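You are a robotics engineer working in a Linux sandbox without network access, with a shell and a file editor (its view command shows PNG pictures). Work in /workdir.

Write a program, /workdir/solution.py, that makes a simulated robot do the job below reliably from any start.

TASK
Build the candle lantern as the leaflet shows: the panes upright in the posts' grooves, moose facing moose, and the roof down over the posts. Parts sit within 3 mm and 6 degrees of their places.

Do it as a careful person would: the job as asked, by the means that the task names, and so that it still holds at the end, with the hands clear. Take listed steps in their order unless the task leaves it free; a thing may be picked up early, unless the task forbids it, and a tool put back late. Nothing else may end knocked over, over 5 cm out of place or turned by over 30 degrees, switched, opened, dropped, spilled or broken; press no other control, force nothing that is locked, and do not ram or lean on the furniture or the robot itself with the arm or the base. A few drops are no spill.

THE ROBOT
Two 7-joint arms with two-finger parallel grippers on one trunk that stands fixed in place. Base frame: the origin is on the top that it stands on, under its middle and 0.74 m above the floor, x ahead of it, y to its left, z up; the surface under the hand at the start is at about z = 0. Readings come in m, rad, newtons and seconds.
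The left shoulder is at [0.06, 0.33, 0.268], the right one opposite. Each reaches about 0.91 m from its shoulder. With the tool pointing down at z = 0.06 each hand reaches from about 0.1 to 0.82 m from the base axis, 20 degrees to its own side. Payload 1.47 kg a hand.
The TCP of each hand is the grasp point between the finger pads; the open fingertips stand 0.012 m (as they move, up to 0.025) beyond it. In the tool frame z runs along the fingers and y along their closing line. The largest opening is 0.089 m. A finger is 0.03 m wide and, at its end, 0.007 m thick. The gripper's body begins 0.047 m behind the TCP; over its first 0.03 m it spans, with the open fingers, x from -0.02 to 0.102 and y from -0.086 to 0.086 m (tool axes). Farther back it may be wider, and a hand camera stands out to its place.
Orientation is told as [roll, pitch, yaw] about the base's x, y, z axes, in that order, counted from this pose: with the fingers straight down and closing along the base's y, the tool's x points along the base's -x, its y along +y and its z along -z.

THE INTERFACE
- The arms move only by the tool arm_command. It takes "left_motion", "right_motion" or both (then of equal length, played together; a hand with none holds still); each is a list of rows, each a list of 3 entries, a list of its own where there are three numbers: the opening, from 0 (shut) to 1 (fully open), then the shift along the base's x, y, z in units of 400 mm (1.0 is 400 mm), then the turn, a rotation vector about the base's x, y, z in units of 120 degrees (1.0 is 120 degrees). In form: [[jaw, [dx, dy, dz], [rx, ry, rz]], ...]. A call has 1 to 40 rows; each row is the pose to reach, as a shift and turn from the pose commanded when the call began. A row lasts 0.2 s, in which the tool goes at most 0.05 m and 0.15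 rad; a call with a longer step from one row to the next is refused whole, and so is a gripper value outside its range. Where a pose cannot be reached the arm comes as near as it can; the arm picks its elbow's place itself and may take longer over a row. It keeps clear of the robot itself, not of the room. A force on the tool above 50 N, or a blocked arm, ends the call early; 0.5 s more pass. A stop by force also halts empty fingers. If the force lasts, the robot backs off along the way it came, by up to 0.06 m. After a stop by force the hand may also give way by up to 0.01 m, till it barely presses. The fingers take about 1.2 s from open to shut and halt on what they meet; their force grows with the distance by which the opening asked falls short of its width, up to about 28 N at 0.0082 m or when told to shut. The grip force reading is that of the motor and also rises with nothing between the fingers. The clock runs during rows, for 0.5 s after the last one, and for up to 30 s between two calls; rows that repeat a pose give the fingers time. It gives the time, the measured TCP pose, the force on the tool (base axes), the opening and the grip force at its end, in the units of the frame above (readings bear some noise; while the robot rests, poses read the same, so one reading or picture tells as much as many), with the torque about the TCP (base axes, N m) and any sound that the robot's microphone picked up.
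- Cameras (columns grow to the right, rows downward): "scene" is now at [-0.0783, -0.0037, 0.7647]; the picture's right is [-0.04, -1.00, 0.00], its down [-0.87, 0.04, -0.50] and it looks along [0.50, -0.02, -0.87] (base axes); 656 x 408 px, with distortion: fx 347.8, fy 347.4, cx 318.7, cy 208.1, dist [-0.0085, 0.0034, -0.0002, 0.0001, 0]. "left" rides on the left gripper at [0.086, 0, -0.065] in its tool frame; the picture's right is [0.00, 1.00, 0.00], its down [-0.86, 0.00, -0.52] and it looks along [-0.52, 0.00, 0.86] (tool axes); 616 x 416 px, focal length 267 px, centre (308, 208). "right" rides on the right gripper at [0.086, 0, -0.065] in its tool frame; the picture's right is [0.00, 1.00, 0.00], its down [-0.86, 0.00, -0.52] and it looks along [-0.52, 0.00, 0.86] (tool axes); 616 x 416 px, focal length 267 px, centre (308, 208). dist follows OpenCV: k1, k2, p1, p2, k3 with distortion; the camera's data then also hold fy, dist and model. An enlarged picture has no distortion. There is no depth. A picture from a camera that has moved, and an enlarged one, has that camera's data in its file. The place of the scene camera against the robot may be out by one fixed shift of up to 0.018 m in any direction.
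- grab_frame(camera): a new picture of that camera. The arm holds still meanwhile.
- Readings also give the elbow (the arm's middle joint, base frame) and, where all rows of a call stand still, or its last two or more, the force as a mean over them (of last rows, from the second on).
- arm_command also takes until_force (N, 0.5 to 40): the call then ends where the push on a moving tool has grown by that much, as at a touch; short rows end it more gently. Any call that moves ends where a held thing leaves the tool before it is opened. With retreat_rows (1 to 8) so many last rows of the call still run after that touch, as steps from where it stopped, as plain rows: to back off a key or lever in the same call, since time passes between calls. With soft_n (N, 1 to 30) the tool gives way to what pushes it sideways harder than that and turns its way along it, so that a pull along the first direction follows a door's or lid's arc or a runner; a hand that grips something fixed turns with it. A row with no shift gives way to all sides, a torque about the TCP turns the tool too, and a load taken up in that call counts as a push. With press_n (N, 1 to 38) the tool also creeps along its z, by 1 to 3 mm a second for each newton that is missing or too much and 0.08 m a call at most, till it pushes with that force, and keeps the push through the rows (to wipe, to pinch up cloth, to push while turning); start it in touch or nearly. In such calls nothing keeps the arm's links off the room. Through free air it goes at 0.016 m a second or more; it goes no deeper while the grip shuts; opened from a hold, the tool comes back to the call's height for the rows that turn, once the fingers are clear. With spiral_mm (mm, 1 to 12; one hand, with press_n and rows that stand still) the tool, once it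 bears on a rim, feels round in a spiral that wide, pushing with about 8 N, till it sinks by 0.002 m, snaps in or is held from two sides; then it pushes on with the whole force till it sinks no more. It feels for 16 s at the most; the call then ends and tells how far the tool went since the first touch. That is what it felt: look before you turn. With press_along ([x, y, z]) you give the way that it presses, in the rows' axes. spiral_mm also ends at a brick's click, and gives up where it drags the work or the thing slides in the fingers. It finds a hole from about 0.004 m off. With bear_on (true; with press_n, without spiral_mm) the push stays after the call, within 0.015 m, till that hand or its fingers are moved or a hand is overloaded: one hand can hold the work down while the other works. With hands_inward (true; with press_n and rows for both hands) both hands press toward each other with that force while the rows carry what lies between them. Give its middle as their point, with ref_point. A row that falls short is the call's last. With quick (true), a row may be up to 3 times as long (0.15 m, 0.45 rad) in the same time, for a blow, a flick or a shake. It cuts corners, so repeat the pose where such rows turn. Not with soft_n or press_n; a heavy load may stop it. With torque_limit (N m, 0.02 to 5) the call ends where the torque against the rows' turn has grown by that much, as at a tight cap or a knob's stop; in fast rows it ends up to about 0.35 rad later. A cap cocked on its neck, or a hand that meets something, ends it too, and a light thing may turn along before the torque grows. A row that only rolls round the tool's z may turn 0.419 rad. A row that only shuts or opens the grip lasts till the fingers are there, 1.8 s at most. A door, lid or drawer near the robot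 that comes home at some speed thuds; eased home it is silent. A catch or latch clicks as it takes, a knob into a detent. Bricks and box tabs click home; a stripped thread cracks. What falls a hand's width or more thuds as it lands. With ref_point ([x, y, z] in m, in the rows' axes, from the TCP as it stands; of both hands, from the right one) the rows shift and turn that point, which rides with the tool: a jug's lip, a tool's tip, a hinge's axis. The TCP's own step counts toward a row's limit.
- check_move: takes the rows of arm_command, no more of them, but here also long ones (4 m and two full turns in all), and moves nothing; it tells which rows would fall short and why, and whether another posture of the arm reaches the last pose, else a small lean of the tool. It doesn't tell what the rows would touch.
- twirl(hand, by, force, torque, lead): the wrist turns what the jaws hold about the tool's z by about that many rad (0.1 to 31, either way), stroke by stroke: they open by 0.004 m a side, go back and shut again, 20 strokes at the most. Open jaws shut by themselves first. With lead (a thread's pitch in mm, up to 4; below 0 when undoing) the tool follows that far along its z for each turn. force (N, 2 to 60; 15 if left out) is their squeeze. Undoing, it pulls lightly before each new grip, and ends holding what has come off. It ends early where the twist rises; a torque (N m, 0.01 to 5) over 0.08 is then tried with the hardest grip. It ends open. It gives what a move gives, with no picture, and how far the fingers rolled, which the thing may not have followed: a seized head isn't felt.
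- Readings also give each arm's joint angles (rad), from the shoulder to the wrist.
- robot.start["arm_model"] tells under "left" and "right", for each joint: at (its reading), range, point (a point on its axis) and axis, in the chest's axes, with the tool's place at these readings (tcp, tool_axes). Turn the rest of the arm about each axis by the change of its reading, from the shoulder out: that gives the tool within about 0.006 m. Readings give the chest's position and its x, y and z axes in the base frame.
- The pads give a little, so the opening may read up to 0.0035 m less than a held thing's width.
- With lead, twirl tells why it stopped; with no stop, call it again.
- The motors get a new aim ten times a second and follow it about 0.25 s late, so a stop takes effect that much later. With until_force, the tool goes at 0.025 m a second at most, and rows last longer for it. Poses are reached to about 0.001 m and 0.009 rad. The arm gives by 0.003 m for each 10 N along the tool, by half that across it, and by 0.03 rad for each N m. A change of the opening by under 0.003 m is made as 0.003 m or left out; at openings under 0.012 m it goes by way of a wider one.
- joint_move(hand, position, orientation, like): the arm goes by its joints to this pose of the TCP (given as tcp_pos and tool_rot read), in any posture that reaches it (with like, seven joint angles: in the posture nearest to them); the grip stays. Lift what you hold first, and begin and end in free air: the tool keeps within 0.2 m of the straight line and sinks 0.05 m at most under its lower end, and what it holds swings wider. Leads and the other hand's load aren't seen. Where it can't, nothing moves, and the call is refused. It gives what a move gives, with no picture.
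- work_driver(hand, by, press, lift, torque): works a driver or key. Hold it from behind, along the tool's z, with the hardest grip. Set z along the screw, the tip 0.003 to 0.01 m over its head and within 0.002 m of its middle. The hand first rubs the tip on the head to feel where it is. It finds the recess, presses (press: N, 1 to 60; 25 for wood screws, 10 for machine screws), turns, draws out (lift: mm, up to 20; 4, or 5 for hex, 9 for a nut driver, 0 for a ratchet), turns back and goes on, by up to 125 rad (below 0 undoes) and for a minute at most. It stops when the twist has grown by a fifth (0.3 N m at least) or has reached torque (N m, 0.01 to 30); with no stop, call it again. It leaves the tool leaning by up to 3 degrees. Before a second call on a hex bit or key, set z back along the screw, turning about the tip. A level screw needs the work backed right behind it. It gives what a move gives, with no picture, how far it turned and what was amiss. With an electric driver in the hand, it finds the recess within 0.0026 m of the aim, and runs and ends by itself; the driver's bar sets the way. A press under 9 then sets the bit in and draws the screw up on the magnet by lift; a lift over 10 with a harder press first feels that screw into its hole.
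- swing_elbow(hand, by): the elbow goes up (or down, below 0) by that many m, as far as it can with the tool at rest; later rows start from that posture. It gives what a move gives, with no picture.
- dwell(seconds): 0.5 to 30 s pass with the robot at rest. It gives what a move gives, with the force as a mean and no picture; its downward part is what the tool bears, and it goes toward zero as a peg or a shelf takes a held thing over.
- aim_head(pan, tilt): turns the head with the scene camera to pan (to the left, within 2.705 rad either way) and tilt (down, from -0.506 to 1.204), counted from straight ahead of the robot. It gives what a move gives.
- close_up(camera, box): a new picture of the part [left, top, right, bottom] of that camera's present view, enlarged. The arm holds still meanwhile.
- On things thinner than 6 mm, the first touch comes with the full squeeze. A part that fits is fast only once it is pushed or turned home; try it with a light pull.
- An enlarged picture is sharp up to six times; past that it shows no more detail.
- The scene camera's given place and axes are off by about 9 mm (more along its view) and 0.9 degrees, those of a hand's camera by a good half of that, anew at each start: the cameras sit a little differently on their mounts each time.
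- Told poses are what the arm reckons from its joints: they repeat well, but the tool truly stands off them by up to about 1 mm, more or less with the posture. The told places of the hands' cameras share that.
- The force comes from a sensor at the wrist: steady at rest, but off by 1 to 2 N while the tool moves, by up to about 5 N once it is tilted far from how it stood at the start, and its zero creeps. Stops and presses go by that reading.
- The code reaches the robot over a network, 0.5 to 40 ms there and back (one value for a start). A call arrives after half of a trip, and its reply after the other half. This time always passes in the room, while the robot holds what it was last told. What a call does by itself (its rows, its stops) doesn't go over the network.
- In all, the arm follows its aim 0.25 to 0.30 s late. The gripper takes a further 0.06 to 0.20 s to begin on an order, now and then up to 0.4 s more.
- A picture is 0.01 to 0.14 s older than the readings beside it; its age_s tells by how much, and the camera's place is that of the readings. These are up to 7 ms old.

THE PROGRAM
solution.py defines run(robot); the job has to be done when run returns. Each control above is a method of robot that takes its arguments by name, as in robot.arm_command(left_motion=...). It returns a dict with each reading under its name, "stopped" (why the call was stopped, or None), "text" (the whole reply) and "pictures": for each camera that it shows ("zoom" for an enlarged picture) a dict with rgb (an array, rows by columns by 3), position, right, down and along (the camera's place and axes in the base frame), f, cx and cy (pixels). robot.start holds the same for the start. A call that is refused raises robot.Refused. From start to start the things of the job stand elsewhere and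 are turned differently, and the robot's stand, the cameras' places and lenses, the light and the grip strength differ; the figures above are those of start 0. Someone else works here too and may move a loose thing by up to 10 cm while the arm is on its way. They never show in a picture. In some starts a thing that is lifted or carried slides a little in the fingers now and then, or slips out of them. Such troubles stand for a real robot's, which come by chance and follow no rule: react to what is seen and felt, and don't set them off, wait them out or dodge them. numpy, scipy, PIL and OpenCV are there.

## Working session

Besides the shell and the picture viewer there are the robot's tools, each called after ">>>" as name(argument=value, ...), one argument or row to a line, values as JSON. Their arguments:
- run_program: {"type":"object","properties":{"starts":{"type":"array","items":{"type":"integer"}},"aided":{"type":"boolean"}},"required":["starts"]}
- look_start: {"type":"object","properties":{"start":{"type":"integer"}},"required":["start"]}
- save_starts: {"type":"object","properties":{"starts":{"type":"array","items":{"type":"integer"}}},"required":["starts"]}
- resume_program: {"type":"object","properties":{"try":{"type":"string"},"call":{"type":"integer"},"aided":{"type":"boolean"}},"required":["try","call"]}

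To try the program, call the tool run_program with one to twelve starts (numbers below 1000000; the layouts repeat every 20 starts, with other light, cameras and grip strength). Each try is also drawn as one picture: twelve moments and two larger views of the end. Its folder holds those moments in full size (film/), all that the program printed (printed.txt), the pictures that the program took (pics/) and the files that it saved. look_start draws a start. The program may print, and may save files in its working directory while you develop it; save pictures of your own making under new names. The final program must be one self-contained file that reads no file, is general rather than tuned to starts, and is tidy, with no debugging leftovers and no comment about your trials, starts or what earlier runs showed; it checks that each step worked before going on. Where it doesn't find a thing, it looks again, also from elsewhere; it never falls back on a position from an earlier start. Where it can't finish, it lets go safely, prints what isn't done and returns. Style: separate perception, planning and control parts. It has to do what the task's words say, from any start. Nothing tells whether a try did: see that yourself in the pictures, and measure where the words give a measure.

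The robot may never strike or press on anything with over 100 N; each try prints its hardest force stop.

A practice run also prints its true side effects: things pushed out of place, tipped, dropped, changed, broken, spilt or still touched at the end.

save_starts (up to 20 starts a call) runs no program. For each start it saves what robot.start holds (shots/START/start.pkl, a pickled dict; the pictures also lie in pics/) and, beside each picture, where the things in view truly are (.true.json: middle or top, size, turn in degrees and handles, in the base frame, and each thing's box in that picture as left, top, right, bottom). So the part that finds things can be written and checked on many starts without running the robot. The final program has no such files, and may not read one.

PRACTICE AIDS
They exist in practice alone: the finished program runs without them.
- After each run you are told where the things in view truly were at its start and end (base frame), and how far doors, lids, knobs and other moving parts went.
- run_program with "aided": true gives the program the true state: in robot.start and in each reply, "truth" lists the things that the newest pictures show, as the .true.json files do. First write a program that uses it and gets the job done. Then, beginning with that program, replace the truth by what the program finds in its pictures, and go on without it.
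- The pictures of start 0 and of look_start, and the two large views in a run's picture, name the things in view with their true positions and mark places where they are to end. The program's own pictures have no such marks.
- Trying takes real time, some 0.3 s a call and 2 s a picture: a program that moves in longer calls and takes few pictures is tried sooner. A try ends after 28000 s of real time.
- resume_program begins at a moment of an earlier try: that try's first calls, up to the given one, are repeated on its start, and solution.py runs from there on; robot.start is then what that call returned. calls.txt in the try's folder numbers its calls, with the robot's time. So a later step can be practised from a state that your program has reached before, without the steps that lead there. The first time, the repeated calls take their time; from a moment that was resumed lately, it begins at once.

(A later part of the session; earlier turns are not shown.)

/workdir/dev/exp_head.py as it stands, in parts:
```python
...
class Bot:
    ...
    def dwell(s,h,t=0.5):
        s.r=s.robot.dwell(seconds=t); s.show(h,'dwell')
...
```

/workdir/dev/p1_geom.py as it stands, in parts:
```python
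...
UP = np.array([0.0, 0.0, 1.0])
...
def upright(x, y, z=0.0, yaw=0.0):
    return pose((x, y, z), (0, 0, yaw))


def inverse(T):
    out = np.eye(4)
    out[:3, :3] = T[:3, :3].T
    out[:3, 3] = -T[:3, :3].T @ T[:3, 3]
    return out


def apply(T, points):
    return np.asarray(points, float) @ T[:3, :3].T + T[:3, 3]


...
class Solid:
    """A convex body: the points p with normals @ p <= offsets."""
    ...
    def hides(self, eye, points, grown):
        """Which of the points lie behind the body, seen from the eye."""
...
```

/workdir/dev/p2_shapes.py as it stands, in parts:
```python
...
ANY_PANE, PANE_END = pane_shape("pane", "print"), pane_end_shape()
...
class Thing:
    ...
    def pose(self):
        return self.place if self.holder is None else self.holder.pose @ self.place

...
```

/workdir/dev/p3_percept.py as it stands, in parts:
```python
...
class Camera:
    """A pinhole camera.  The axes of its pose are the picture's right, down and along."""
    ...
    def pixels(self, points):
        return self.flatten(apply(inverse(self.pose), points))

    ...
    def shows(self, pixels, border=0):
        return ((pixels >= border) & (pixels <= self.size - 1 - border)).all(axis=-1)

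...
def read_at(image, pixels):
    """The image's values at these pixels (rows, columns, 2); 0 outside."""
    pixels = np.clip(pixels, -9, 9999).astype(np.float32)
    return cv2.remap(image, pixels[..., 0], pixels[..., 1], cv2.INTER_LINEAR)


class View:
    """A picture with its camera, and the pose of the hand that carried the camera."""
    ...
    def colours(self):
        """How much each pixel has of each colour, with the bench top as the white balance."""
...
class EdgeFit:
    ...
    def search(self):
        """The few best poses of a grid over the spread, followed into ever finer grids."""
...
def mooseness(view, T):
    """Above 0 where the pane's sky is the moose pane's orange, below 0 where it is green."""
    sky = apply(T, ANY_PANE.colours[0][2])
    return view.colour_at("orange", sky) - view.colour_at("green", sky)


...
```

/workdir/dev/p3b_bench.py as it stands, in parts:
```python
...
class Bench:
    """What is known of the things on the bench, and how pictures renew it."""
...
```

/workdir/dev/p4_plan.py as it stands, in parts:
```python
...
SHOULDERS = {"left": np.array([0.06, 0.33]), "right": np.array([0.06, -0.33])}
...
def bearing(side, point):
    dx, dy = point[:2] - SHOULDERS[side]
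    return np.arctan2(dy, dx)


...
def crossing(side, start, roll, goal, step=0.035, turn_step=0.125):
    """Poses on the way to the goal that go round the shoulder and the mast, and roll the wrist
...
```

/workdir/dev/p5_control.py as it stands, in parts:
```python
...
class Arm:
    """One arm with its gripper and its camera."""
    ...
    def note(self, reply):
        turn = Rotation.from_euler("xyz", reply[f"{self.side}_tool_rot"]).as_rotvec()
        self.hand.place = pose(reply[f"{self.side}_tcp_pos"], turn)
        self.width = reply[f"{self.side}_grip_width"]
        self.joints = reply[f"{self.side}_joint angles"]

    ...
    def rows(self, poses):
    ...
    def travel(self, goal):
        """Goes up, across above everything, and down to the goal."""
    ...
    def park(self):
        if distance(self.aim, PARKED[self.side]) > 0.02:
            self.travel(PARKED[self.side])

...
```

```bash
cd /workdir; cat dev/p9_debug.py build.sh ed.py lg dev/common.py; ls runs shots; cat dev/t1.py dev/t3.py; nproc; free -g
```

```text
# ---------------- DEBUG (dev only) ----------------
import time as _time, pickle as _pickle, sys as _sys
np.set_printoptions(suppress=True, precision=2, linewidth=200)
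_LOG = open('log.txt', 'w'); _N = [0]; _T0 = _time.time(); _TRUTH = {}; _CALLS = [0]
def _log(*a): print('%4.0f c%d' % (_time.time() - _T0, _CALLS[0]), *a, file=_LOG, flush=True)
def _p(T): return '%s y%.1f r%s' % ((T[:3, 3] * 1e3).round(1), np.degrees(yaw_of(T)), (np.array([-T[1, 2], T[0, 2]]) * 1e3).round(0))
_best = EdgeFit.best
def _best2(self):
    f = _best(self); v = self.view
    if not hasattr(v, 'number'): v.number = _N[0]; _N[0] += 1; v.drawn = v.rgb.astype(np.uint8).copy(); v.lines = 0
    P, N = visible_edges(v.camera, self.shape, f.pose, self.blockers, 2000)
    if len(P):
        uv = v.camera.pixels(apply(f.pose, P)); found = v.nearest_edges(uv, N, 1.5)[1]
        for (a, b), ok in zip(np.rint(uv).astype(int), found): v.drawn[b, a] = (0, 255, 255) if ok else (0, 0, 255)
    v.lines += 1
    cv2.putText(v.drawn, '%d %s %.2f' % (v.number, self.shape.name, f.support), (4, 13 * v.lines), 0, .4, (255, 255, 255), 1)
    cv2.imwrite('v%03d.png' % v.number, v.drawn[..., ::-1])
    d = inverse(self.frame) @ f.pose @ inverse(self.inner)
    _log('   fit v%d %s s%.2f n%d' % (v.number, self.shape.name, f.support, len(P)), _p(f.pose), 'd', (d[:3, 3] * 1e3).round(1), (Rotation.from_matrix(d[:3, :3]).as_rotvec() * 1e3).round(0))
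    _pickle.dump(dict(rgb=v.rgb.astype(np.uint8), cam=(v.camera.pose, v.camera.f, v.camera.centre, v.camera.size), hand=v.hand, opening=v.opening, name=self.shape.name, guess=self.frame @ self.inner, frame=self.frame, spread=self.spread, pose=f.pose,
        blockers=[(s.normals, s.offsets) for s in self.blockers]), open('v%03d_%d.pkl' % (v.number, v.lines), 'wb')) if v.lines < 4 else None
    return f
EdgeFit.best = _best2
class _Spy:
    def __init__(s, r): s.r = r; s.start = r.start; s.Refused = r.Refused
    def __getattr__(s, n):
        def call(**k):
            try: r = getattr(s.r, n)(**k)
            except s.r.Refused as e:
                _log('REFUSED', n, e); raise
            _CALLS[0] += 1
            if n == 'close_up' and 'truth' in r:
                for arm in _JOB[0].arms.values():
                    if arm.load:
                        ts = [t for t in r['truth'] if np.linalg.norm(np.array(t['centre']) - arm.hand.pose[:3, 3]) < 0.085]
                        for t in ts: _log('   TRUE in hand', t['name'], apply(inverse(arm.hand.pose), t['centre']) * 1e3, 'tilt', t.get('tilt'), 'yaw', round(np.degrees(wrap(np.radians(t['yaw']) - yaw_of(arm.hand.pose)))))
            if n == 'arm_command':
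                for h in ('left', 'right'):
                    if h + '_motion' in k:
                        _log(' ', h[0], len(k[h + '_motion']), 'g%s' % k['until_force'] if 'until_force' in k else '', 't%.1f' % r['t'], (np.array(r[h + '_tcp_pos']) * 1e3).round(1), r[h + '_tool_rot'], 'F', r[h + '_force'], 'w', r[h + '_grip_width'], ('STOP ' + str(r['stopped']) + ' || ' + ('' if 'as much as was asked' in r['stopped'] else r['text'][:600].replace('\n', ' '))) if r['stopped'] else '', 'SHORT' if 'short' in r['text'] else '')
                for l in r['text'].split('\n'):
                    if 'sound' in l or 'heard' in l or 'short' in l: _log('    TEXT', l[:300])
            elif n == 'check_move': _log('  check', r['text'][:260].replace('\n', ' '))
            elif n not in ('close_up', 'grab_frame'): _log(' ', n, r.get('stopped'))
            return r
        return call
def _trace(cls, name):
    f = getattr(cls, name)
    def g(*a, **k):
        _log(name.upper(), *[x.side if isinstance(x, Arm) else x.shape.name if isinstance(x, Thing) else '' for x in a[1:]])
        try: r = f(*a, **k)
        except Setback as e:
            if not hasattr(e, 'told'): e.told = 1; _log('SETBACK', e)
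            raise
        if name == 'calibrate': d = inverse(CAMERA_MOUNT) @ a[1].mount; _log('mount', d[:3, 3] * 1e3, Rotation.from_matrix(d[:3, :3]).as_rotvec() * 1e3, _p(a[0].bench.base.pose))
        if name == 'choose': _log('plan %.2f' % r.cost, r.side, _p(r.pick), _p(r.put))
        if name == 'measure_load': _log('grip', _p(a[1].load.place))
        if name == 'insert': _log('inserted', r, _p(inverse(a[0].bench.base.pose) @ a[1].load.pose) if a[1].load else '')
        return r
    setattr(cls, name, g)
for _n, _f in list(vars(Job).items()):
    if callable(_f) and _n not in ('__init__', 'use', 'next_step', 'posts_near', 'run', 'measure_seat'): _trace(Job, _n)
_cal = calibrate_mount
def calibrate_mount(*a):
    r = _cal(*a); _log('   errors', r[2] * 1e3); return r
_JOB = []; _init = Job.__init__
def _init2(s, r): _JOB.append(s); _init(s, r)
Job.__init__ = _init2
_run = run
def run(robot):
    _run(_Spy(robot)); print('real %.0fs, %d calls' % (_time.time() - _T0, _CALLS[0]))
#!/bin/bash
cd /workdir/dev
cat p1_geom.py p2_shapes.py p3_percept.py p3b_bench.py p4_plan.py p5_control.py p6_job.py > ../solution.py
[ "$1" = final ] || cat p9_debug.py >> ../solution.py
python3 -c "import ast;ast.parse(open('/workdir/solution.py').read())"
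def sub(f,*pairs):
    p='/workdir/dev/'+f; s=open(p).read()
    for a,b in zip(pairs[::2],pairs[1::2]):
        assert s.count(a)==1,(f,s.count(a),a)
        s=s.replace(a,b)
    open(p,'w').write(s)
def cut(f,a,b,new):
    p='/workdir/dev/'+f; s=open(p).read(); i=s.index(a); j=s.index(b,i+1) if b else len(s)
    open(p,'w').write(s[:i]+new+s[j:])
#!/bin/bash
# lg RUN PATTERN [N] : compact log
grep -E "$2" runs/$1*/log.txt | sed -E 's/ +/ /g; s/\[ /[/g; s/STOP stopped in (row [0-9]+).*asked.*/TOUCH \1/; s/r\[-?0\. -?0\.\]//g; s/^runs\/[0-9]+_start([0-9]+)\/log.txt:/S\1/' | cut -c1-${W:-170} | tail -n ${3:-200}
import glob,pickle,json,re,time,sys
for _f in ('p1_geom','p2_shapes','p3_percept','p3b_bench','p4_plan','p5_control'): exec(open(f'/workdir/dev/{_f}.py').read())
from PIL import Image
np.set_printoptions(suppress=True,precision=3,linewidth=200)
def overlay(view,items,blockers=(),text=''):
    im=view.rgb.astype(np.uint8).copy()
    for shape,T in items:
        P,N=visible_edges(view.camera,shape,T,blockers,2000)
        if not len(P): continue
        uv=view.camera.pixels(apply(T,P)); off,found=view.nearest_edges(uv,N,1.5)
        for (u,v),f in zip(np.rint(uv).astype(int),found): im[v:v+1,u:u+1]=(0,255,255) if f else (0,0,255)
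    cv2.putText(im,text,(4,14),0,.45,(255,255,255),1)
    return im
def sheet(ims,out,cols=3):
    ims=[np.pad(i[:416,:656],((0,416-min(416,i.shape[0])),(0,0),(0,0)))[:,:616] if i.shape[1]>=616 else i for i in ims]
    while len(ims)%cols: ims.append(ims[0]*0)
    Image.fromarray(np.vstack([np.hstack(ims[i:i+cols]) for i in range(0,len(ims),cols)])).save(out)
def truth_of(S):
    return json.load(open(f'/workdir/shots/{S%20}/pics/000_scene.true.json'))['things']
runs:
002_start0
003_start0
004_start0
005_start0
006_start0
007_start3
008_start0
008_start1
008_start2
008_start20
008_start21
008_start3
008_start4
008_start5
008_start6
008_start7
008_start8
008_start9
009_start0
010_start1
010_start2
010_start3
010_start4
010_start5
010_start6
011_start2

shots:
0
1
2
3
4
5
6
7
8
9
exec(open('dev/common.py').read())
posts=joined('posts',[(POST_RACK,np.eye(4))]+[(PLAIN_POST,T) for T in POST_HOLES],QUARTER)
panes=joined('panes',[(PANE_RACK,np.eye(4))]+[(ANY_PANE,T) for T in PANE_SLOTS],np.pi)
ims=[]
for f in sorted(glob.glob('runs/008_*/survey.pkl')):
    S=int(re.search(r'start(\d+)',f).group(1)); D=pickle.load(open(f,'rb')); p=D['zoom']; tr=truth_of(S)+D['truth']
    v=View(p['rgb'],Camera.of_picture(p)); t0=time.time(); items=[]; o='%2d'%S; e0=None
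    for shape,name in((BASE,'lantern base'),(LEAFLET,'lantern leaflet'),(CANDLE,'pillar candle'),(posts,'post block'),(panes,'pane block'),(ROOF,'copper roof')):
        if shape is LEAFLET: c=spot(v,shape,(0.38,-.3),(.66,.3),np.arange(-.4,.41,.025))
        else: c=spot(v,shape,BENCH_LOW,BENCH_HIGH)
        fit=EdgeFit(v,shape,c[0][1],on_bench(.008,.12 if shape.period else 0)).best()
        t=[t for t in tr if t['name']==name][0]
        e=(fit.pose[:2,3]-t['centre'][:2])*1e3
        if e0 is None: e0=e.copy()
        else: e-=e0
        o+=' |%s %.2f/%.2f s%.2f %+3.0f %+3.0f %+3.0f'%(name[-6:],c[0][0],c[1][0],fit.support,*e,np.degrees(wrap(yaw_of(fit.pose)-np.radians(t['yaw']),QUARTER)) if shape.period else 0)
        items.append((shape,fit.pose))
    print(o,'%.1fs'%(time.time()-t0)); ims.append(overlay(v,items))
sheet(ims[:9],'m1.png')
exec(open('dev/common.py').read())
for f in sorted(glob.glob('runs/008_*/survey.pkl')):
    S=int(re.search(r'start(\d+)',f).group(1)); D=pickle.load(open(f,'rb')); p=D['zoom']; tr=truth_of(S)+D['truth']
    v=View(p['rgb'],Camera.of_picture(p)); t0=time.time(); B=Bench(); lack=B.discover(v)
    ok=all(min((t for t in tr if t['name'].endswith(' pane')),key=lambda t:np.linalg.norm(t['centre'][:2]-q.pose[:2,3]+B.racks[1].pose[:2,3]-[u for u in tr if u['name']=='pane block'][0]['centre'][:2]))['name']==q.shape.name for q in B.parts[6:])
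    o='%2d %s %s %.1fs cal %d %d'%(S,lack,ok,time.time()-t0,*[len(calibration_poses(s,B.base.pose)) for s in SHOULDERS])
    for parts,seats in(([B.parts[0]],[CANDLE_SEAT]),(B.parts[2:6],POST_SEATS),([q for q in B.parts if q.shape is MOOSE],PANE_SEATS),([B.parts[1]],[ROOF_SEAT])):
        t0=time.time(); pl=plans_for(B,parts,seats,['left','right'])
        o+=' | %s %d'%(parts[0].shape.name[:4],len(pl))
        if pl: o+=' %s %.2f room %.0f %.1fs'%(pl[0].side[0],pl[0].cost,1e3*clearance(pl[0].pick,HANDLING[parts[0].shape].opening,B.things(but=[pl[0].part])),time.time()-t0)
    print(o)
2
               total        used        free      shared  buff/cache   available
Mem:               3           0           3           0           0           3
Swap:              0           0           0
```

View /workdir/start0/pics/000_scene.png

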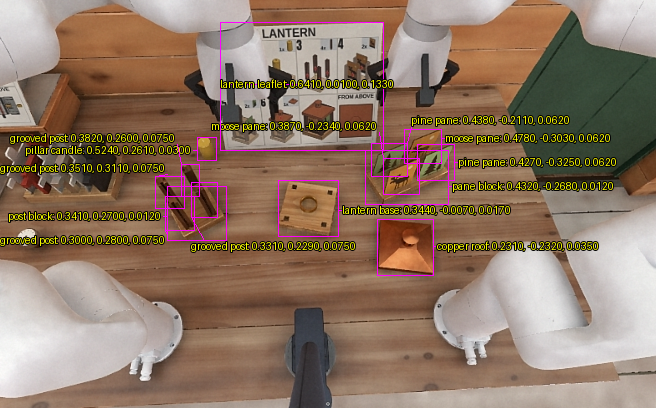

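```bash
cd /workdir; ls runs/010_start1 | grep -v '^v[0-9]' ; ls runs/010_start1/film; ls runs/010_start1/pics | head; cat runs/010_start1/printed.txt; du -sh runs; df -h . | tail -1; cat shots/0/pics/000_scene.true.json | head -c 1500
```

```text
calls.txt
film
film.png
log.txt
pics
printed.txt
solution.py
00_0s.png
01_21s.png
02_40s.png
03_66s.png
04_89s.png
05_107s.png
06_135s.png
07_161s.png
08_207s.png
09_264s.png
10_310s.png
11_380s.png
000_left.json
000_left.png
000_right.json
000_right.png
000_scene.json
000_scene.png
005_scene.json
005_scene.png
006_zoom.json
006_zoom.png
real 556s, 280 calls
962M	runs
/dev/vda        252G  2.4G   79G   3% /
{"time_s": 0.0, "things": [{"name": "lantern base", "centre": [0.344, -0.007, 0.017], "size": [0.128, 0.128, 0.034], "yaw": 77.0, "tilt": 0, "foot_top_z": [0.0, 0.034], "box": [278, 180, 338, 236]}, {"name": "pillar candle", "centre": [0.524, 0.261, 0.03], "size": [0.036, 0.036, 0.06], "yaw": 84.0, "tilt": 0, "foot_top_z": [0.0, 0.06], "box": [197, 137, 216, 160]}, {"name": "grooved post", "centre": [0.3, 0.28, 0.075], "size": [0.02, 0.02, 0.129], "yaw": -59.0, "tilt": 0, "foot_top_z": [0.01, 0.139], "box": [165, 196, 194, 230]}, {"name": "grooved post", "centre": [0.351, 0.311, 0.075], "size": [0.02, 0.02, 0.129], "yaw": 31.0, "tilt": 0, "foot_top_z": [0.01, 0.139], "box": [155, 176, 184, 208]}, {"name": "grooved post", "centre": [0.331, 0.229, 0.075], "size": [0.02, 0.02, 0.129], "yaw": 31.0, "tilt": 0, "foot_top_z": [0.01, 0.139], "box": [191, 182, 217, 217]}, {"name": "grooved post", "centre": [0.382, 0.26, 0.075], "size": [0.02, 0.02, 0.129], "yaw": -149.0, "tilt": 0, "foot_top_z": [0.01, 0.139], "box": [181, 164, 199, 196]}, {"name": "moose pane", "centre": [0.387, -0.234, 0.062], "size": [0.081, 0.003, 0.112], "yaw":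 -66.0, "tilt": 2, "foot_top_z": [0.006, 0.118], "box": [383, 158, 419, 194]}, {"name": "pine pane", "centre": [0.427, -0.325, 0.062], "size": [0.081, 0.003, 0.112], "yaw": -66.0, "tilt": 2, "foot_top_z": [0.006, 0.118], "box": [417, 144, 454, 180]}, {"name": "moose pane", "centre": [0.478, -0.303, 0.062], "size": [0.081, 0.003, 0.112], "yaw": -66.0, "tilt"
```

View /workdir/runs/010_start1/film.png

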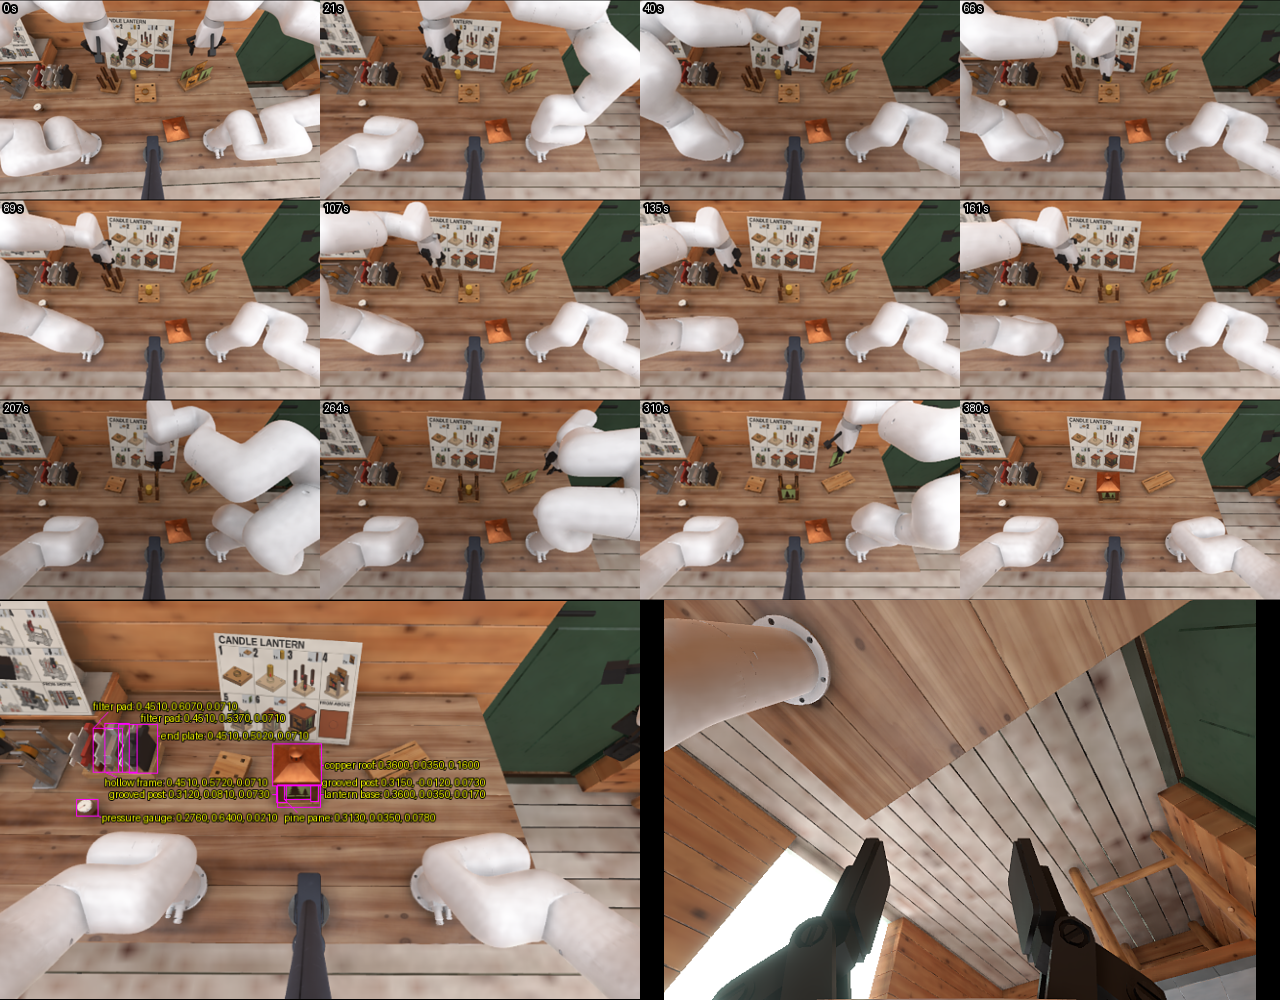

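```bash
cd /workdir; tail -n 60 solution.py | grep -n "" | tail -n 45; cat runs/011_start2/printed.txt | head -50
```

```text
16:    """The scene camera, which stays aimed at the bench."""
17:
18:    def __init__(self, robot):
19:        self.robot = robot
20:        self.correction = np.eye(4)
21:        self.lens = None
22:
23:    def aim(self, pan, tilt):
24:        self.robot.aim_head(pan=pan, tilt=tilt)
25:        self.lens = Camera.of_picture(self.robot.grab_frame(camera="scene")["pictures"]["scene"])
26:
27:    def look(self, points):
28:        box = self.lens.at(self.lens.pose @ self.correction).box_round(points)
29:        picture = self.robot.close_up(camera="scene", box=box)["pictures"]["zoom"]
30:        camera = Camera.of_picture(picture)
31:        return View(picture["rgb"], camera.at(camera.pose @ self.correction))
32:
33:    def look_at_bench(self):
34:        return self.look([(x, y, z) for x, z in ((-0.03, 0), (0.62, 0.14)) for y in (-0.46, 0.46)])
35:import re
36:def run(robot):
37:    B=Bench(); A={s:Arm(robot,s,B) for s in SHOULDERS}; out=open('out.txt','w')
38:    A['right'].travel(upright(.33,-.1,.3,2.6))
39:    def reach(arm,S,az,z,yaw,tilt=0,rs=np.arange(.24,.079,-.01)):
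40:        d=np.array([np.cos(az),np.sin(az),0]); ax=np.cross(UP,d)
41:        P=[]
42:        for r in rs:
43:            T=pose(turn=ax*tilt)@upright(0,0,0,yaw); T[:3,3]=np.r_[S,z]+r*d; P.append(T)
44:        way=crossing(arm.side,arm.aim,arm.roll,P[0],.15,.7)
45:        try: t=robot.check_move(**{arm.side+'_motion':arm.rows(way+P)})['text']
46:        except robot.Refused as e: return 'ref'
47:        m=re.search(r'\(row (\d+)',t)
48:        if not m: return '  7'
49:        k=int(m.group(1))-len(way)-1
50:        return ('%2d'%round(100*(rs[k]+.01)) if k>=0 else '--')+('o' if 'other arm' in t else ' ')
51:    for park in(upright(.24,.54,.40,2.2),upright(.02,.70,.42,3.4)):
52:        A['left'].travel(park); print('park',park[:3,3],robot.dwell(seconds=.5)['left_elbow'],file=out)
53:        for z in(.07,.26):
54:            for az in(-75,-45,-15,15):
55:                a=np.radians(az); p=SHOULDERS['left']+.15*np.array([np.cos(a),np.sin(a)])
56:                print('z',z,'az',az,[reach(A['right'],SHOULDERS['left'],a,z,bearing('right',p)+w) for w in(.4,.8,1.4,2.2,3.1,4.0,4.9,5.5,5.9)],file=out,flush=True)
57:    for az in(75,15):
58:        a=np.radians(az)
59:        for z in(.06,.12,.2,.26):
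60:            print('own az',az,'z',z,[[reach(A['right'],SHOULDERS['right'],a,z,a+w,t) for w in(1.57,3.14,4.71)] for t in(0,.3,-.3)],file=out,flush=True)
```

```bash
cd /workdir; cat dev/p1_geom.py dev/p2_shapes.py dev/p3_percept.py dev/p3b_bench.py dev/p4_plan.py dev/p5_control.py > solution.py; cat >> solution.py <<'EOF'
import re
def run(robot):
    B=Bench(); A={s:Arm(robot,s,B) for s in SHOULDERS}; out=open('out.txt','w'); seen=set()
    A['right'].travel(upright(.33,-.1,.3,2.6))
    def reach(arm,S,az,z,yaw,tilt=0,rs=np.arange(.22,.079,-.01)):
        d=np.array([np.cos(az),np.sin(az),0]); ax=np.cross(UP,d)
        P=[]
        for r in rs:
            T=pose(turn=ax*tilt)@upright(0,0,0,yaw); T[:3,3]=np.r_[S,z]+r*d; P.append(T)
        way=crossing(arm.side,arm.aim,arm.roll,P[0],.15,.7)
        try: t=robot.check_move(**{arm.side+'_motion':arm.rows(way+P)})['text']
        except robot.Refused as e: return 'ref'
        k=re.sub(r'[-\d.]+','#',t)[:330]
        if k not in seen: seen.add(k); print('   TEXT',t[:400].replace('\n',' '),file=out)
        m=re.search(r'\(row (\d+)',t)
        if not m: return '  7'
        k=int(m.group(1))-len(way)-1
        return ('%2d'%round(100*(rs[k]+.01)) if k>=0 else '--')+('o' if 'other arm' in t else ' ')
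    for park,sw in((upright(.24,.54,.40,2.2),0),(upright(.30,.76,.45,3.0),0),(upright(.30,.76,.45,3.0),-.15),(upright(.06,.85,.5,3.6),0)):
        A['left'].travel(park)
        if sw: A['left'].note(robot.swing_elbow(hand='left',by=sw))
        r=robot.dwell(seconds=.5); print('park',park[:3,3],r['left_elbow'],r['left_joint angles'],file=out)
        for z in(.12,.26):
            for az in(-75,-50,-25):
                a=np.radians(az); p=SHOULDERS['left']+.15*np.array([np.cos(a),np.sin(a)])
                print('z',z,'az',az,' '.join([reach(A['right'],SHOULDERS['left'],a,z,bearing('right',p)+w) for w in(.4,1.4,2.2,3.1,4.0,4.9,5.9)]),file=out,flush=True)
EOF
```

```text
(no output)
```

>>> run_program(
  starts=[2],
)

```text
start 2: the program crashed; ended at 25 s after 135 calls; force stops 0; side effects: none; picture: runs/012_start2/film.png
truly, at the start (base frame, m): lantern base middle [0.173, 0.182, 0.017], turned 53.0 degrees; pillar candle middle [0.432, 0.108, 0.03], turned -107.0 degrees; grooved post middle [0.371, 0.268, 0.075], turned -75.0 degrees; grooved post middle [0.429, 0.283, 0.075], turned 15.0 degrees; grooved post middle [0.386, 0.21, 0.075], turned 15.0 degrees; grooved post middle [0.444, 0.225, 0.075], turned -165.0 degrees; moose pane middle [0.326, -0.146, 0.062], turned -80.0 degrees; pine pane middle [0.344, -0.245, 0.062], turned -80.0 degrees; moose pane middle [0.398, -0.235, 0.062], turned -80.0 degrees; pine pane middle [0.381, -0.137, 0.062], turned -80.0 degrees; copper roof middle [0.195, -0.164, 0.035], turned 145.0 degrees; post block middle [0.408, 0.247, 0.012], turned -75.0 degrees; lantern leaflet middle [0.609, 0.003, 0.133], turned -89.0 degrees; pane block middle [0.362, -0.191, 0.012], turned -80.0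 degrees; end plate middle [0.451, 0.502, 0.071], turned -90.0 degrees; filter pad middle [0.451, 0.537, 0.071], turned -90.0 degrees
truly, at the end (base frame, m): lantern base middle [0.173, 0.182, 0.017], turned 53.0 degrees; pillar candle middle [0.432, 0.108, 0.03], turned -107.0 degrees; grooved post middle [0.371, 0.268, 0.075], turned -75.0 degrees; grooved post middle [0.429, 0.283, 0.075], turned 15.0 degrees; grooved post middle [0.386, 0.21, 0.075], turned 15.0 degrees; grooved post middle [0.444, 0.225, 0.075], turned -165.0 degrees; moose pane middle [0.326, -0.146, 0.062], turned -80.0 degrees; pine pane middle [0.344, -0.245, 0.062], turned -80.0 degrees; moose pane middle [0.398, -0.235, 0.062], turned -80.0 degrees; pine pane middle [0.381, -0.137, 0.062], turned -80.0 degrees; copper roof middle [0.195, -0.164, 0.035], turned 145.0 degrees; pane block middle [0.362, -0.191, 0.012], turned -80.0 degrees; lantern leaflet middle [0.609, 0.003, 0.133], turned -89.0 degrees
Traceback (most recent call last):
  File "solution.py", line 1234, in run
    A['left'].travel(park)
    ~~~~~~~~~~~~~~~~^^^^^^
  File "solution.py", line 1169, in travel
    raise Setback(f"the {self.side} arm fell short")
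<run_path>.Setback: the left arm fell short
```

```bash
cd /workdir; cat runs/012_start2/out.txt | cut -c1-420
```

```text
park [0.24 0.54 0.4 ] [-0.1232, 0.39, 0.4952] [0.173, -0.85, -0.548, 2.077, -0.41, 1.812, -1.26]
   TEXT right hand would fall short: row 9, 10, 11, 12, 13, 14, 15, 16, 17, 18 (row 9: the arm would meet the other arm; short by 0.006 m and 0.0 rad; no clear posture reaches the last pose from here)
   TEXT right hand would fall short: row 10, 11, 12, 13, 14, 15, 16, 17, 18 (row 10: the arm would meet the other arm; short by 0.005 m and 0.0 rad; no clear posture reaches the last pose from here)
   TEXT right hand would fall short: row 10, 11, 12, 13, 14, 15, 16, 17, 18, 19, 20 (row 10: the arm would meet the other arm; short by 0.008 m and 0.0 rad; no clear posture reaches the last pose from here)
z 0.12 az -75 18o 17o 18o 17o 19o 17o 17o
   TEXT right hand would fall short: row 14, 15, 16, 17, 18 (row 14: the arm would meet the other arm; short by 0.007 m and 0.0 rad; no clear posture reaches the last pose from here)
   TEXT right hand would fall short: row 13, 14, 15, 16, 17, 18 (row 13: the arm would meet the other arm; short by 0.008 m and 0.0 rad; no clear posture reaches the last pose from here)
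   TEXT right hand would fall short: row 12, 13, 14, 15, 16, 17, 18 (row 12: the arm would meet the robot's body; short by 0.011 m and 0.0 rad; no clear posture reaches the last pose from here)
   TEXT right hand would fall short: row 15, 16, 17, 18, 19, 20, 21 (row 15: the arm would meet the other arm; short by 0.008 m and 0.0 rad; no clear posture reaches the last pose from here)
z 0.12 az -50 13o 14o 15  14o 18o 15o 14o
   TEXT right hand would fall short: row 15, 16, 17, 18 (row 15: the arm would meet the robot's body; short by 0.01 m and 0.0 rad; no clear posture reaches the last pose from here)
   TEXT right hand would fall short: row 14, 15, 16, 17, 18 (row 14: the arm would meet the other arm; short by 0.005 m and 0.0 rad; no clear posture reaches the last pose from here; it does with the tool turned by [0.209, 0.489, 0.0] rad about the base axes)
   TEXT right hand would fall short: row 11, 12, 13, 14, 15, 16, 17, 18 (row 11: the arm would meet the other arm; short by 0.004 m and 0.0 rad; no clear posture reaches the last pose from here)
z 0.12 az -25 12  13o 12  16o 16o 16o 16o
z 0.26 az -75 15o 16o 19o 17o 19o 18o 18o
   TEXT right hand would fall short: row 16, 17 (row 16: the arm would meet the other arm; short by 0.006 m and 0.0 rad; no clear posture reaches the last pose from here)
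z 0.26 az -50 14o 10o 14o 15o 13o 14o 15o
   TEXT right hand would fall short: row 18 (row 18: the arm would meet the other arm; short by 0.01 m and 0.0 rad; no clear posture reaches the last pose from here)
   TEXT right hand would fall short: row 15, 16, 17, 18 (row 15: the arm would meet the other arm; short by 0.006 m and 0.0 rad; no clear posture reaches the last pose from here)
z 0.26 az -25 13o  9o 12o 13o 12o 10o 13o
park [0.3  0.76 0.45] [0.1691, 0.394, 0.5371] [-0.122, 0.358, -1.292, 1.185, 0.354, 1.838, -1.442]
   TEXT right hand would fall short: row 7, 8, 9, 10, 11, 12, 13, 14, 15, 16, 17, 18 (row 7: the arm would meet the other arm; short by 0.004 m and 0.0 rad; no clear posture reaches the last pose from here)
z 0.12 az -75 19o 19o 20o 18o 19o 19o 18o
z 0.12 az -50 18o 18o 18o 18o 18o 18o 18o
   TEXT right hand would fall short: row 10, 11, 12, 13, 14, 15, 16, 17, 18 (row 10: the arm would meet the other arm; short by 0.007 m and 0.0 rad; no clear posture reaches the last pose from here; it does with the tool turned by [0.209, 0.489, 0.0] rad about the base axes)
z 0.12 az -25 17o 17o 17o 17o 17o 17o 17o
   TEXT right hand would fall short: row 6, 7, 8, 9, 10, 11, 12, 13, 14, 15, 16, 17, 18 (row 6: the arm would meet the other arm; short by 0.011 m and 0.0 rad; no clear posture reaches the last pose from here)
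   TEXT right hand would fall short: row 3, 4, 5, 6, 7, 8, 9, 10, 11, 12, 13, 14, 15, 16, 17, 18 (row 3: the arm would meet the other arm; short by 0.007 m and 0.017 rad; no clear posture reaches the last pose from here)
z 0.26 az -75 20o 21o --o --o --o --o 19o
   TEXT right hand would fall short: row 4, 5, 6, 7, 8, 9, 10, 11, 12, 13, 14, 15, 16, 17 (row 4: the arm would meet the other arm; short by 0.008 m and 0.0 rad; no clear posture reaches the last pose from here)
z 0.26 az -50 20o 20o 22o 21o --o 20o 22o
z 0.26 az -25 20o 19o 19o 21o 18o --o 20o
park [0.3  0.76 0.45] [0.253, 0.5198, 0.3908] [-0.716, 1.312, -2.808, 1.112, 2.082, 2.773, -1.794]
z 0.12 az -75 17o 18o 17o 17o 17o 17o 17o
z 0.12 az -50 19o 18o 19o 19o 19o 19o 18o
z 0.12 az -25 19o 19o 20o 21o 19o 19o 20o
z 0.26 az -75 15o 19o 18o 14o 17o 19o 13o
z 0.26 az -50 17o 18o 21o 19o 16o 20o 20o
   TEXT right hand would fall short: row 3, 5, 6, 7, 8, 9, 10, 11, 12, 13, 14, 15, 16, 17, 18 (row 3: the arm would meet the other arm; short by 0.003 m and 0.017 rad; no clear posture reaches the last pose from here)
z 0.26 az -25 20o 18o --o --o --o 20o --o
```

```bash
cd /workdir; cat > dev/t4.py <<'EOF'
exec(open('dev/common.py').read())
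def load(f):
    D=pickle.load(open(f,'rb')); v=View(D['rgb'],Camera(*D['cam']),D['hand'],D['opening']); return D,v
if __name__=='__main__':
  for f in sorted(glob.glob('runs/0[01][09]_*/v*_*.pkl')):
    D=pickle.load(open(f,'rb'))
    if D['name'] not in('moose pane','pine pane'): continue
    D,v=load(f)
    sky=apply(D['pose'],ANY_PANE.colours[0][2]); px=v.camera.pixels(sky); ok=v.camera.shows(px,3)
    for s in D['blockers']: ok&=~Solid(*s).hides(v.camera.eye,sky,.001)
    if not ok.any(): continue
    c=np.median(read_at(cv2.GaussianBlur(v.rgb,(0,0),1.5),px[None])[0][ok],axis=0); l=np.log(c+4)
    eye=apply(inverse(D['pose']),v.camera.eye)
    print(f[5:-6],D['name'][:4],ok.sum(),'eye y %.0f'%(eye[1]*1e3),c.round(0),'red %.2f warm %.2f'%(l[0]-l[1],l[1]-l[2]),'m %.2f'%mooseness(v,D['pose']), 'spread',D['spread'][0])
EOF
python3 dev/t4.py | awk '{print}' | sort -k2,2 -s | cut -c1-110 | awk 'NR%2==1'
```

```text
009_start0/v038 moos 8 eye y -67 [123.  61.  25.] red 0.67 warm 0.81 m 0.18 spread 0.005
009_start0/v040 moos 8 eye y -1 [41. 27. 18.] red 0.36 warm 0.36 m 0.00 spread 0.004
009_start0/v043 moos 8 eye y 66 [168. 107.  51.] red 0.44 warm 0.71 m 0.38 spread 0.005
009_start0/v045 moos 7 eye y -1 [36. 25. 23.] red 0.32 warm 0.10 m 0.00 spread 0.004
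009_start0/v049 moos 4 eye y -57 [147.  90.  44.] red 0.48 warm 0.66 m 0.41 spread 0.002
010_start1/v039 moos 8 eye y 2 [71. 64. 58.] red 0.10 warm 0.09 m 0.00 spread 0.003
010_start1/v043 moos 8 eye y 72 [153.  98.  45.] red 0.43 warm 0.74 m 0.58 spread 0.005
010_start1/v047 moos 4 eye y -52 [154.  94.  40.] red 0.48 warm 0.80 m 0.51 spread 0.002
010_start3/v039 moos 8 eye y 8 [103.  71.  46.] red 0.36 warm 0.42 m 0.05 spread 0.003
010_start3/v043 moos 8 eye y -63 [141.  69.  33.] red 0.69 warm 0.68 m 0.10 spread 0.005
010_start3/v047 moos 5 eye y 50 [141.  85.  54.] red 0.49 warm 0.42 m 0.25 spread 0.002
010_start4/v042 moos 7 eye y -164 [128.  59.  22.] red 0.75 warm 0.88 m 0.00 spread 0.005
010_start5/v039 moos 8 eye y -72 [140.  73.  33.] red 0.63 warm 0.74 m 0.08 spread 0.005
010_start5/v043 moos 5 eye y 57 [168. 101.  41.] red 0.49 warm 0.85 m 0.60 spread 0.002
010_start5/v045 moos 8 eye y 5 [61. 42. 27.] red 0.34 warm 0.40 m 0.00 spread 0.003
010_start6/v038 moos 8 eye y -67 [127.  65.  32.] red 0.64 warm 0.64 m 0.00 spread 0.005
010_start6/v042 moos 4 eye y -52 [182. 119.  61.] red 0.42 warm 0.64 m 0.30 spread 0.002
010_start6/v044 moos 8 eye y 1 [53. 41. 32.] red 0.25 warm 0.21 m 0.00 spread 0.003
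009_start0/v050 pine 8 eye y 70 [133. 140.  89.] red -0.05 warm 0.43 m -1.00 spread 0.005
009_start0/v052 pine 8 eye y -0 [55. 47. 42.] red 0.13 warm 0.11 m 0.00 spread 0.004
009_start0/v055 pine 8 eye y -68 [93. 81. 42.] red 0.14 warm 0.61 m 0.00 spread 0.005
009_start0/v057 pine 8 eye y 0 [76. 70. 66.] red 0.08 warm 0.06 m 0.00 spread 0.004
010_start1/v048 pine 8 eye y 75 [126. 133.  81.] red -0.06 warm 0.48 m -1.00 spread 0.005
010_start1/v052 pine 4 eye y -50 [115. 117.  71.] red -0.02 warm 0.49 m -0.64 spread 0.002
010_start1/v054 pine 8 eye y -11 [75. 56. 33.] red 0.28 warm 0.47 m 0.07 spread 0.003
010_start3/v048 pine 8 eye y 58 [137. 140.  85.] red -0.02 warm 0.48 m -1.00 spread 0.005
010_start3/v052 pine 5 eye y 51 [127. 123.  74.] red 0.03 warm 0.49 m -0.62 spread 0.002
010_start3/v054 pine 8 eye y 0 [49. 32. 21.] red 0.37 warm 0.38 m 0.00 spread 0.003
010_start5/v049 pine 8 eye y -70 [99. 86. 46.] red 0.13 warm 0.60 m 0.00 spread 0.005
010_start5/v053 pine 5 eye y -55 [132. 141.  89.] red -0.06 warm 0.45 m -0.68 spread 0.002
010_start5/v055 pine 8 eye y 2 [52. 37. 25.] red 0.31 warm 0.36 m 0.00 spread 0.003
010_start6/v048 pine 8 eye y 70 [139. 150.  95.] red -0.07 warm 0.44 m -1.00 spread 0.005
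010_start6/v052 pine 4 eye y -52 [108. 106.  64.] red 0.02 warm 0.47 m -0.75 spread 0.002
010_start6/v054 pine 8 eye y -4 [54. 36. 22.] red 0.38 warm 0.43 m 0.00 spread 0.003
```

```bash
cd /workdir; for n in "pane block" "post block" "lantern" "base" "candle" "roof" "post" "moose pane" "pine pane" "pane end"; do echo -n "$n: "; grep -hE "fit v[0-9]+ $n s" runs/009*/log.txt runs/010*/log.txt | grep -vE "fit v[0-2] " | sed -E 's/.* s([01]\.[0-9]+) n([0-9]+).*/\1\/\2/' | sort | awk '{a[NR]=$0} END{for(i=1;i<=8&&i<=NR;i++) printf "%s ",a[i]; printf "... med %s n=%d\n",a[int(NR/2)+1],NR}'; done
```

```text
pane block: 0.46/167 0.48/157 0.49/160 0.49/165 0.50/176 0.51/115 0.51/116 0.51/162 ... med 0.71/89 n=77
post block: 0.41/65 0.42/66 0.47/209 0.48/224 0.48/65 0.49/68 0.50/207 0.50/214 ... med 0.77/176 n=76
lantern: 0.62/622 0.63/789 0.64/609 0.70/218 0.70/640 0.71/476 0.71/610 0.71/754 ... med 0.84/198 n=88
base: 0.00/0 0.40/130 0.42/130 0.43/128 0.44/133 0.46/129 0.47/129 0.47/131 ... med 0.89/392 n=168
candle: 0.56/210 0.63/175 0.64/198 0.65/191 0.65/194 0.66/116 0.67/195 0.73/114 ... med 0.93/119 n=32
roof: 0.35/106 0.36/104 0.36/110 0.39/104 0.40/115 0.40/116 0.41/116 0.42/104 ... med 0.55/110 n=59
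post: 0.49/212 0.65/186 0.66/112 0.66/172 0.66/190 0.67/174 0.67/175 0.67/185 ... med 0.76/239 n=139
moose pane: 0.67/92 0.70/126 0.73/104 0.73/127 0.74/117 0.75/105 0.75/106 0.78/46 ... med 0.90/39 n=36
pine pane: 0.58/127 0.64/100 0.71/127 0.72/126 0.76/115 0.77/125 0.78/125 0.78/125 ... med 0.84/72 n=32
pane end: 0.85/145 0.86/145 0.88/144 0.90/146 0.92/144 0.94/124 0.94/139 0.95/152 ... med 0.96/142 n=16
```

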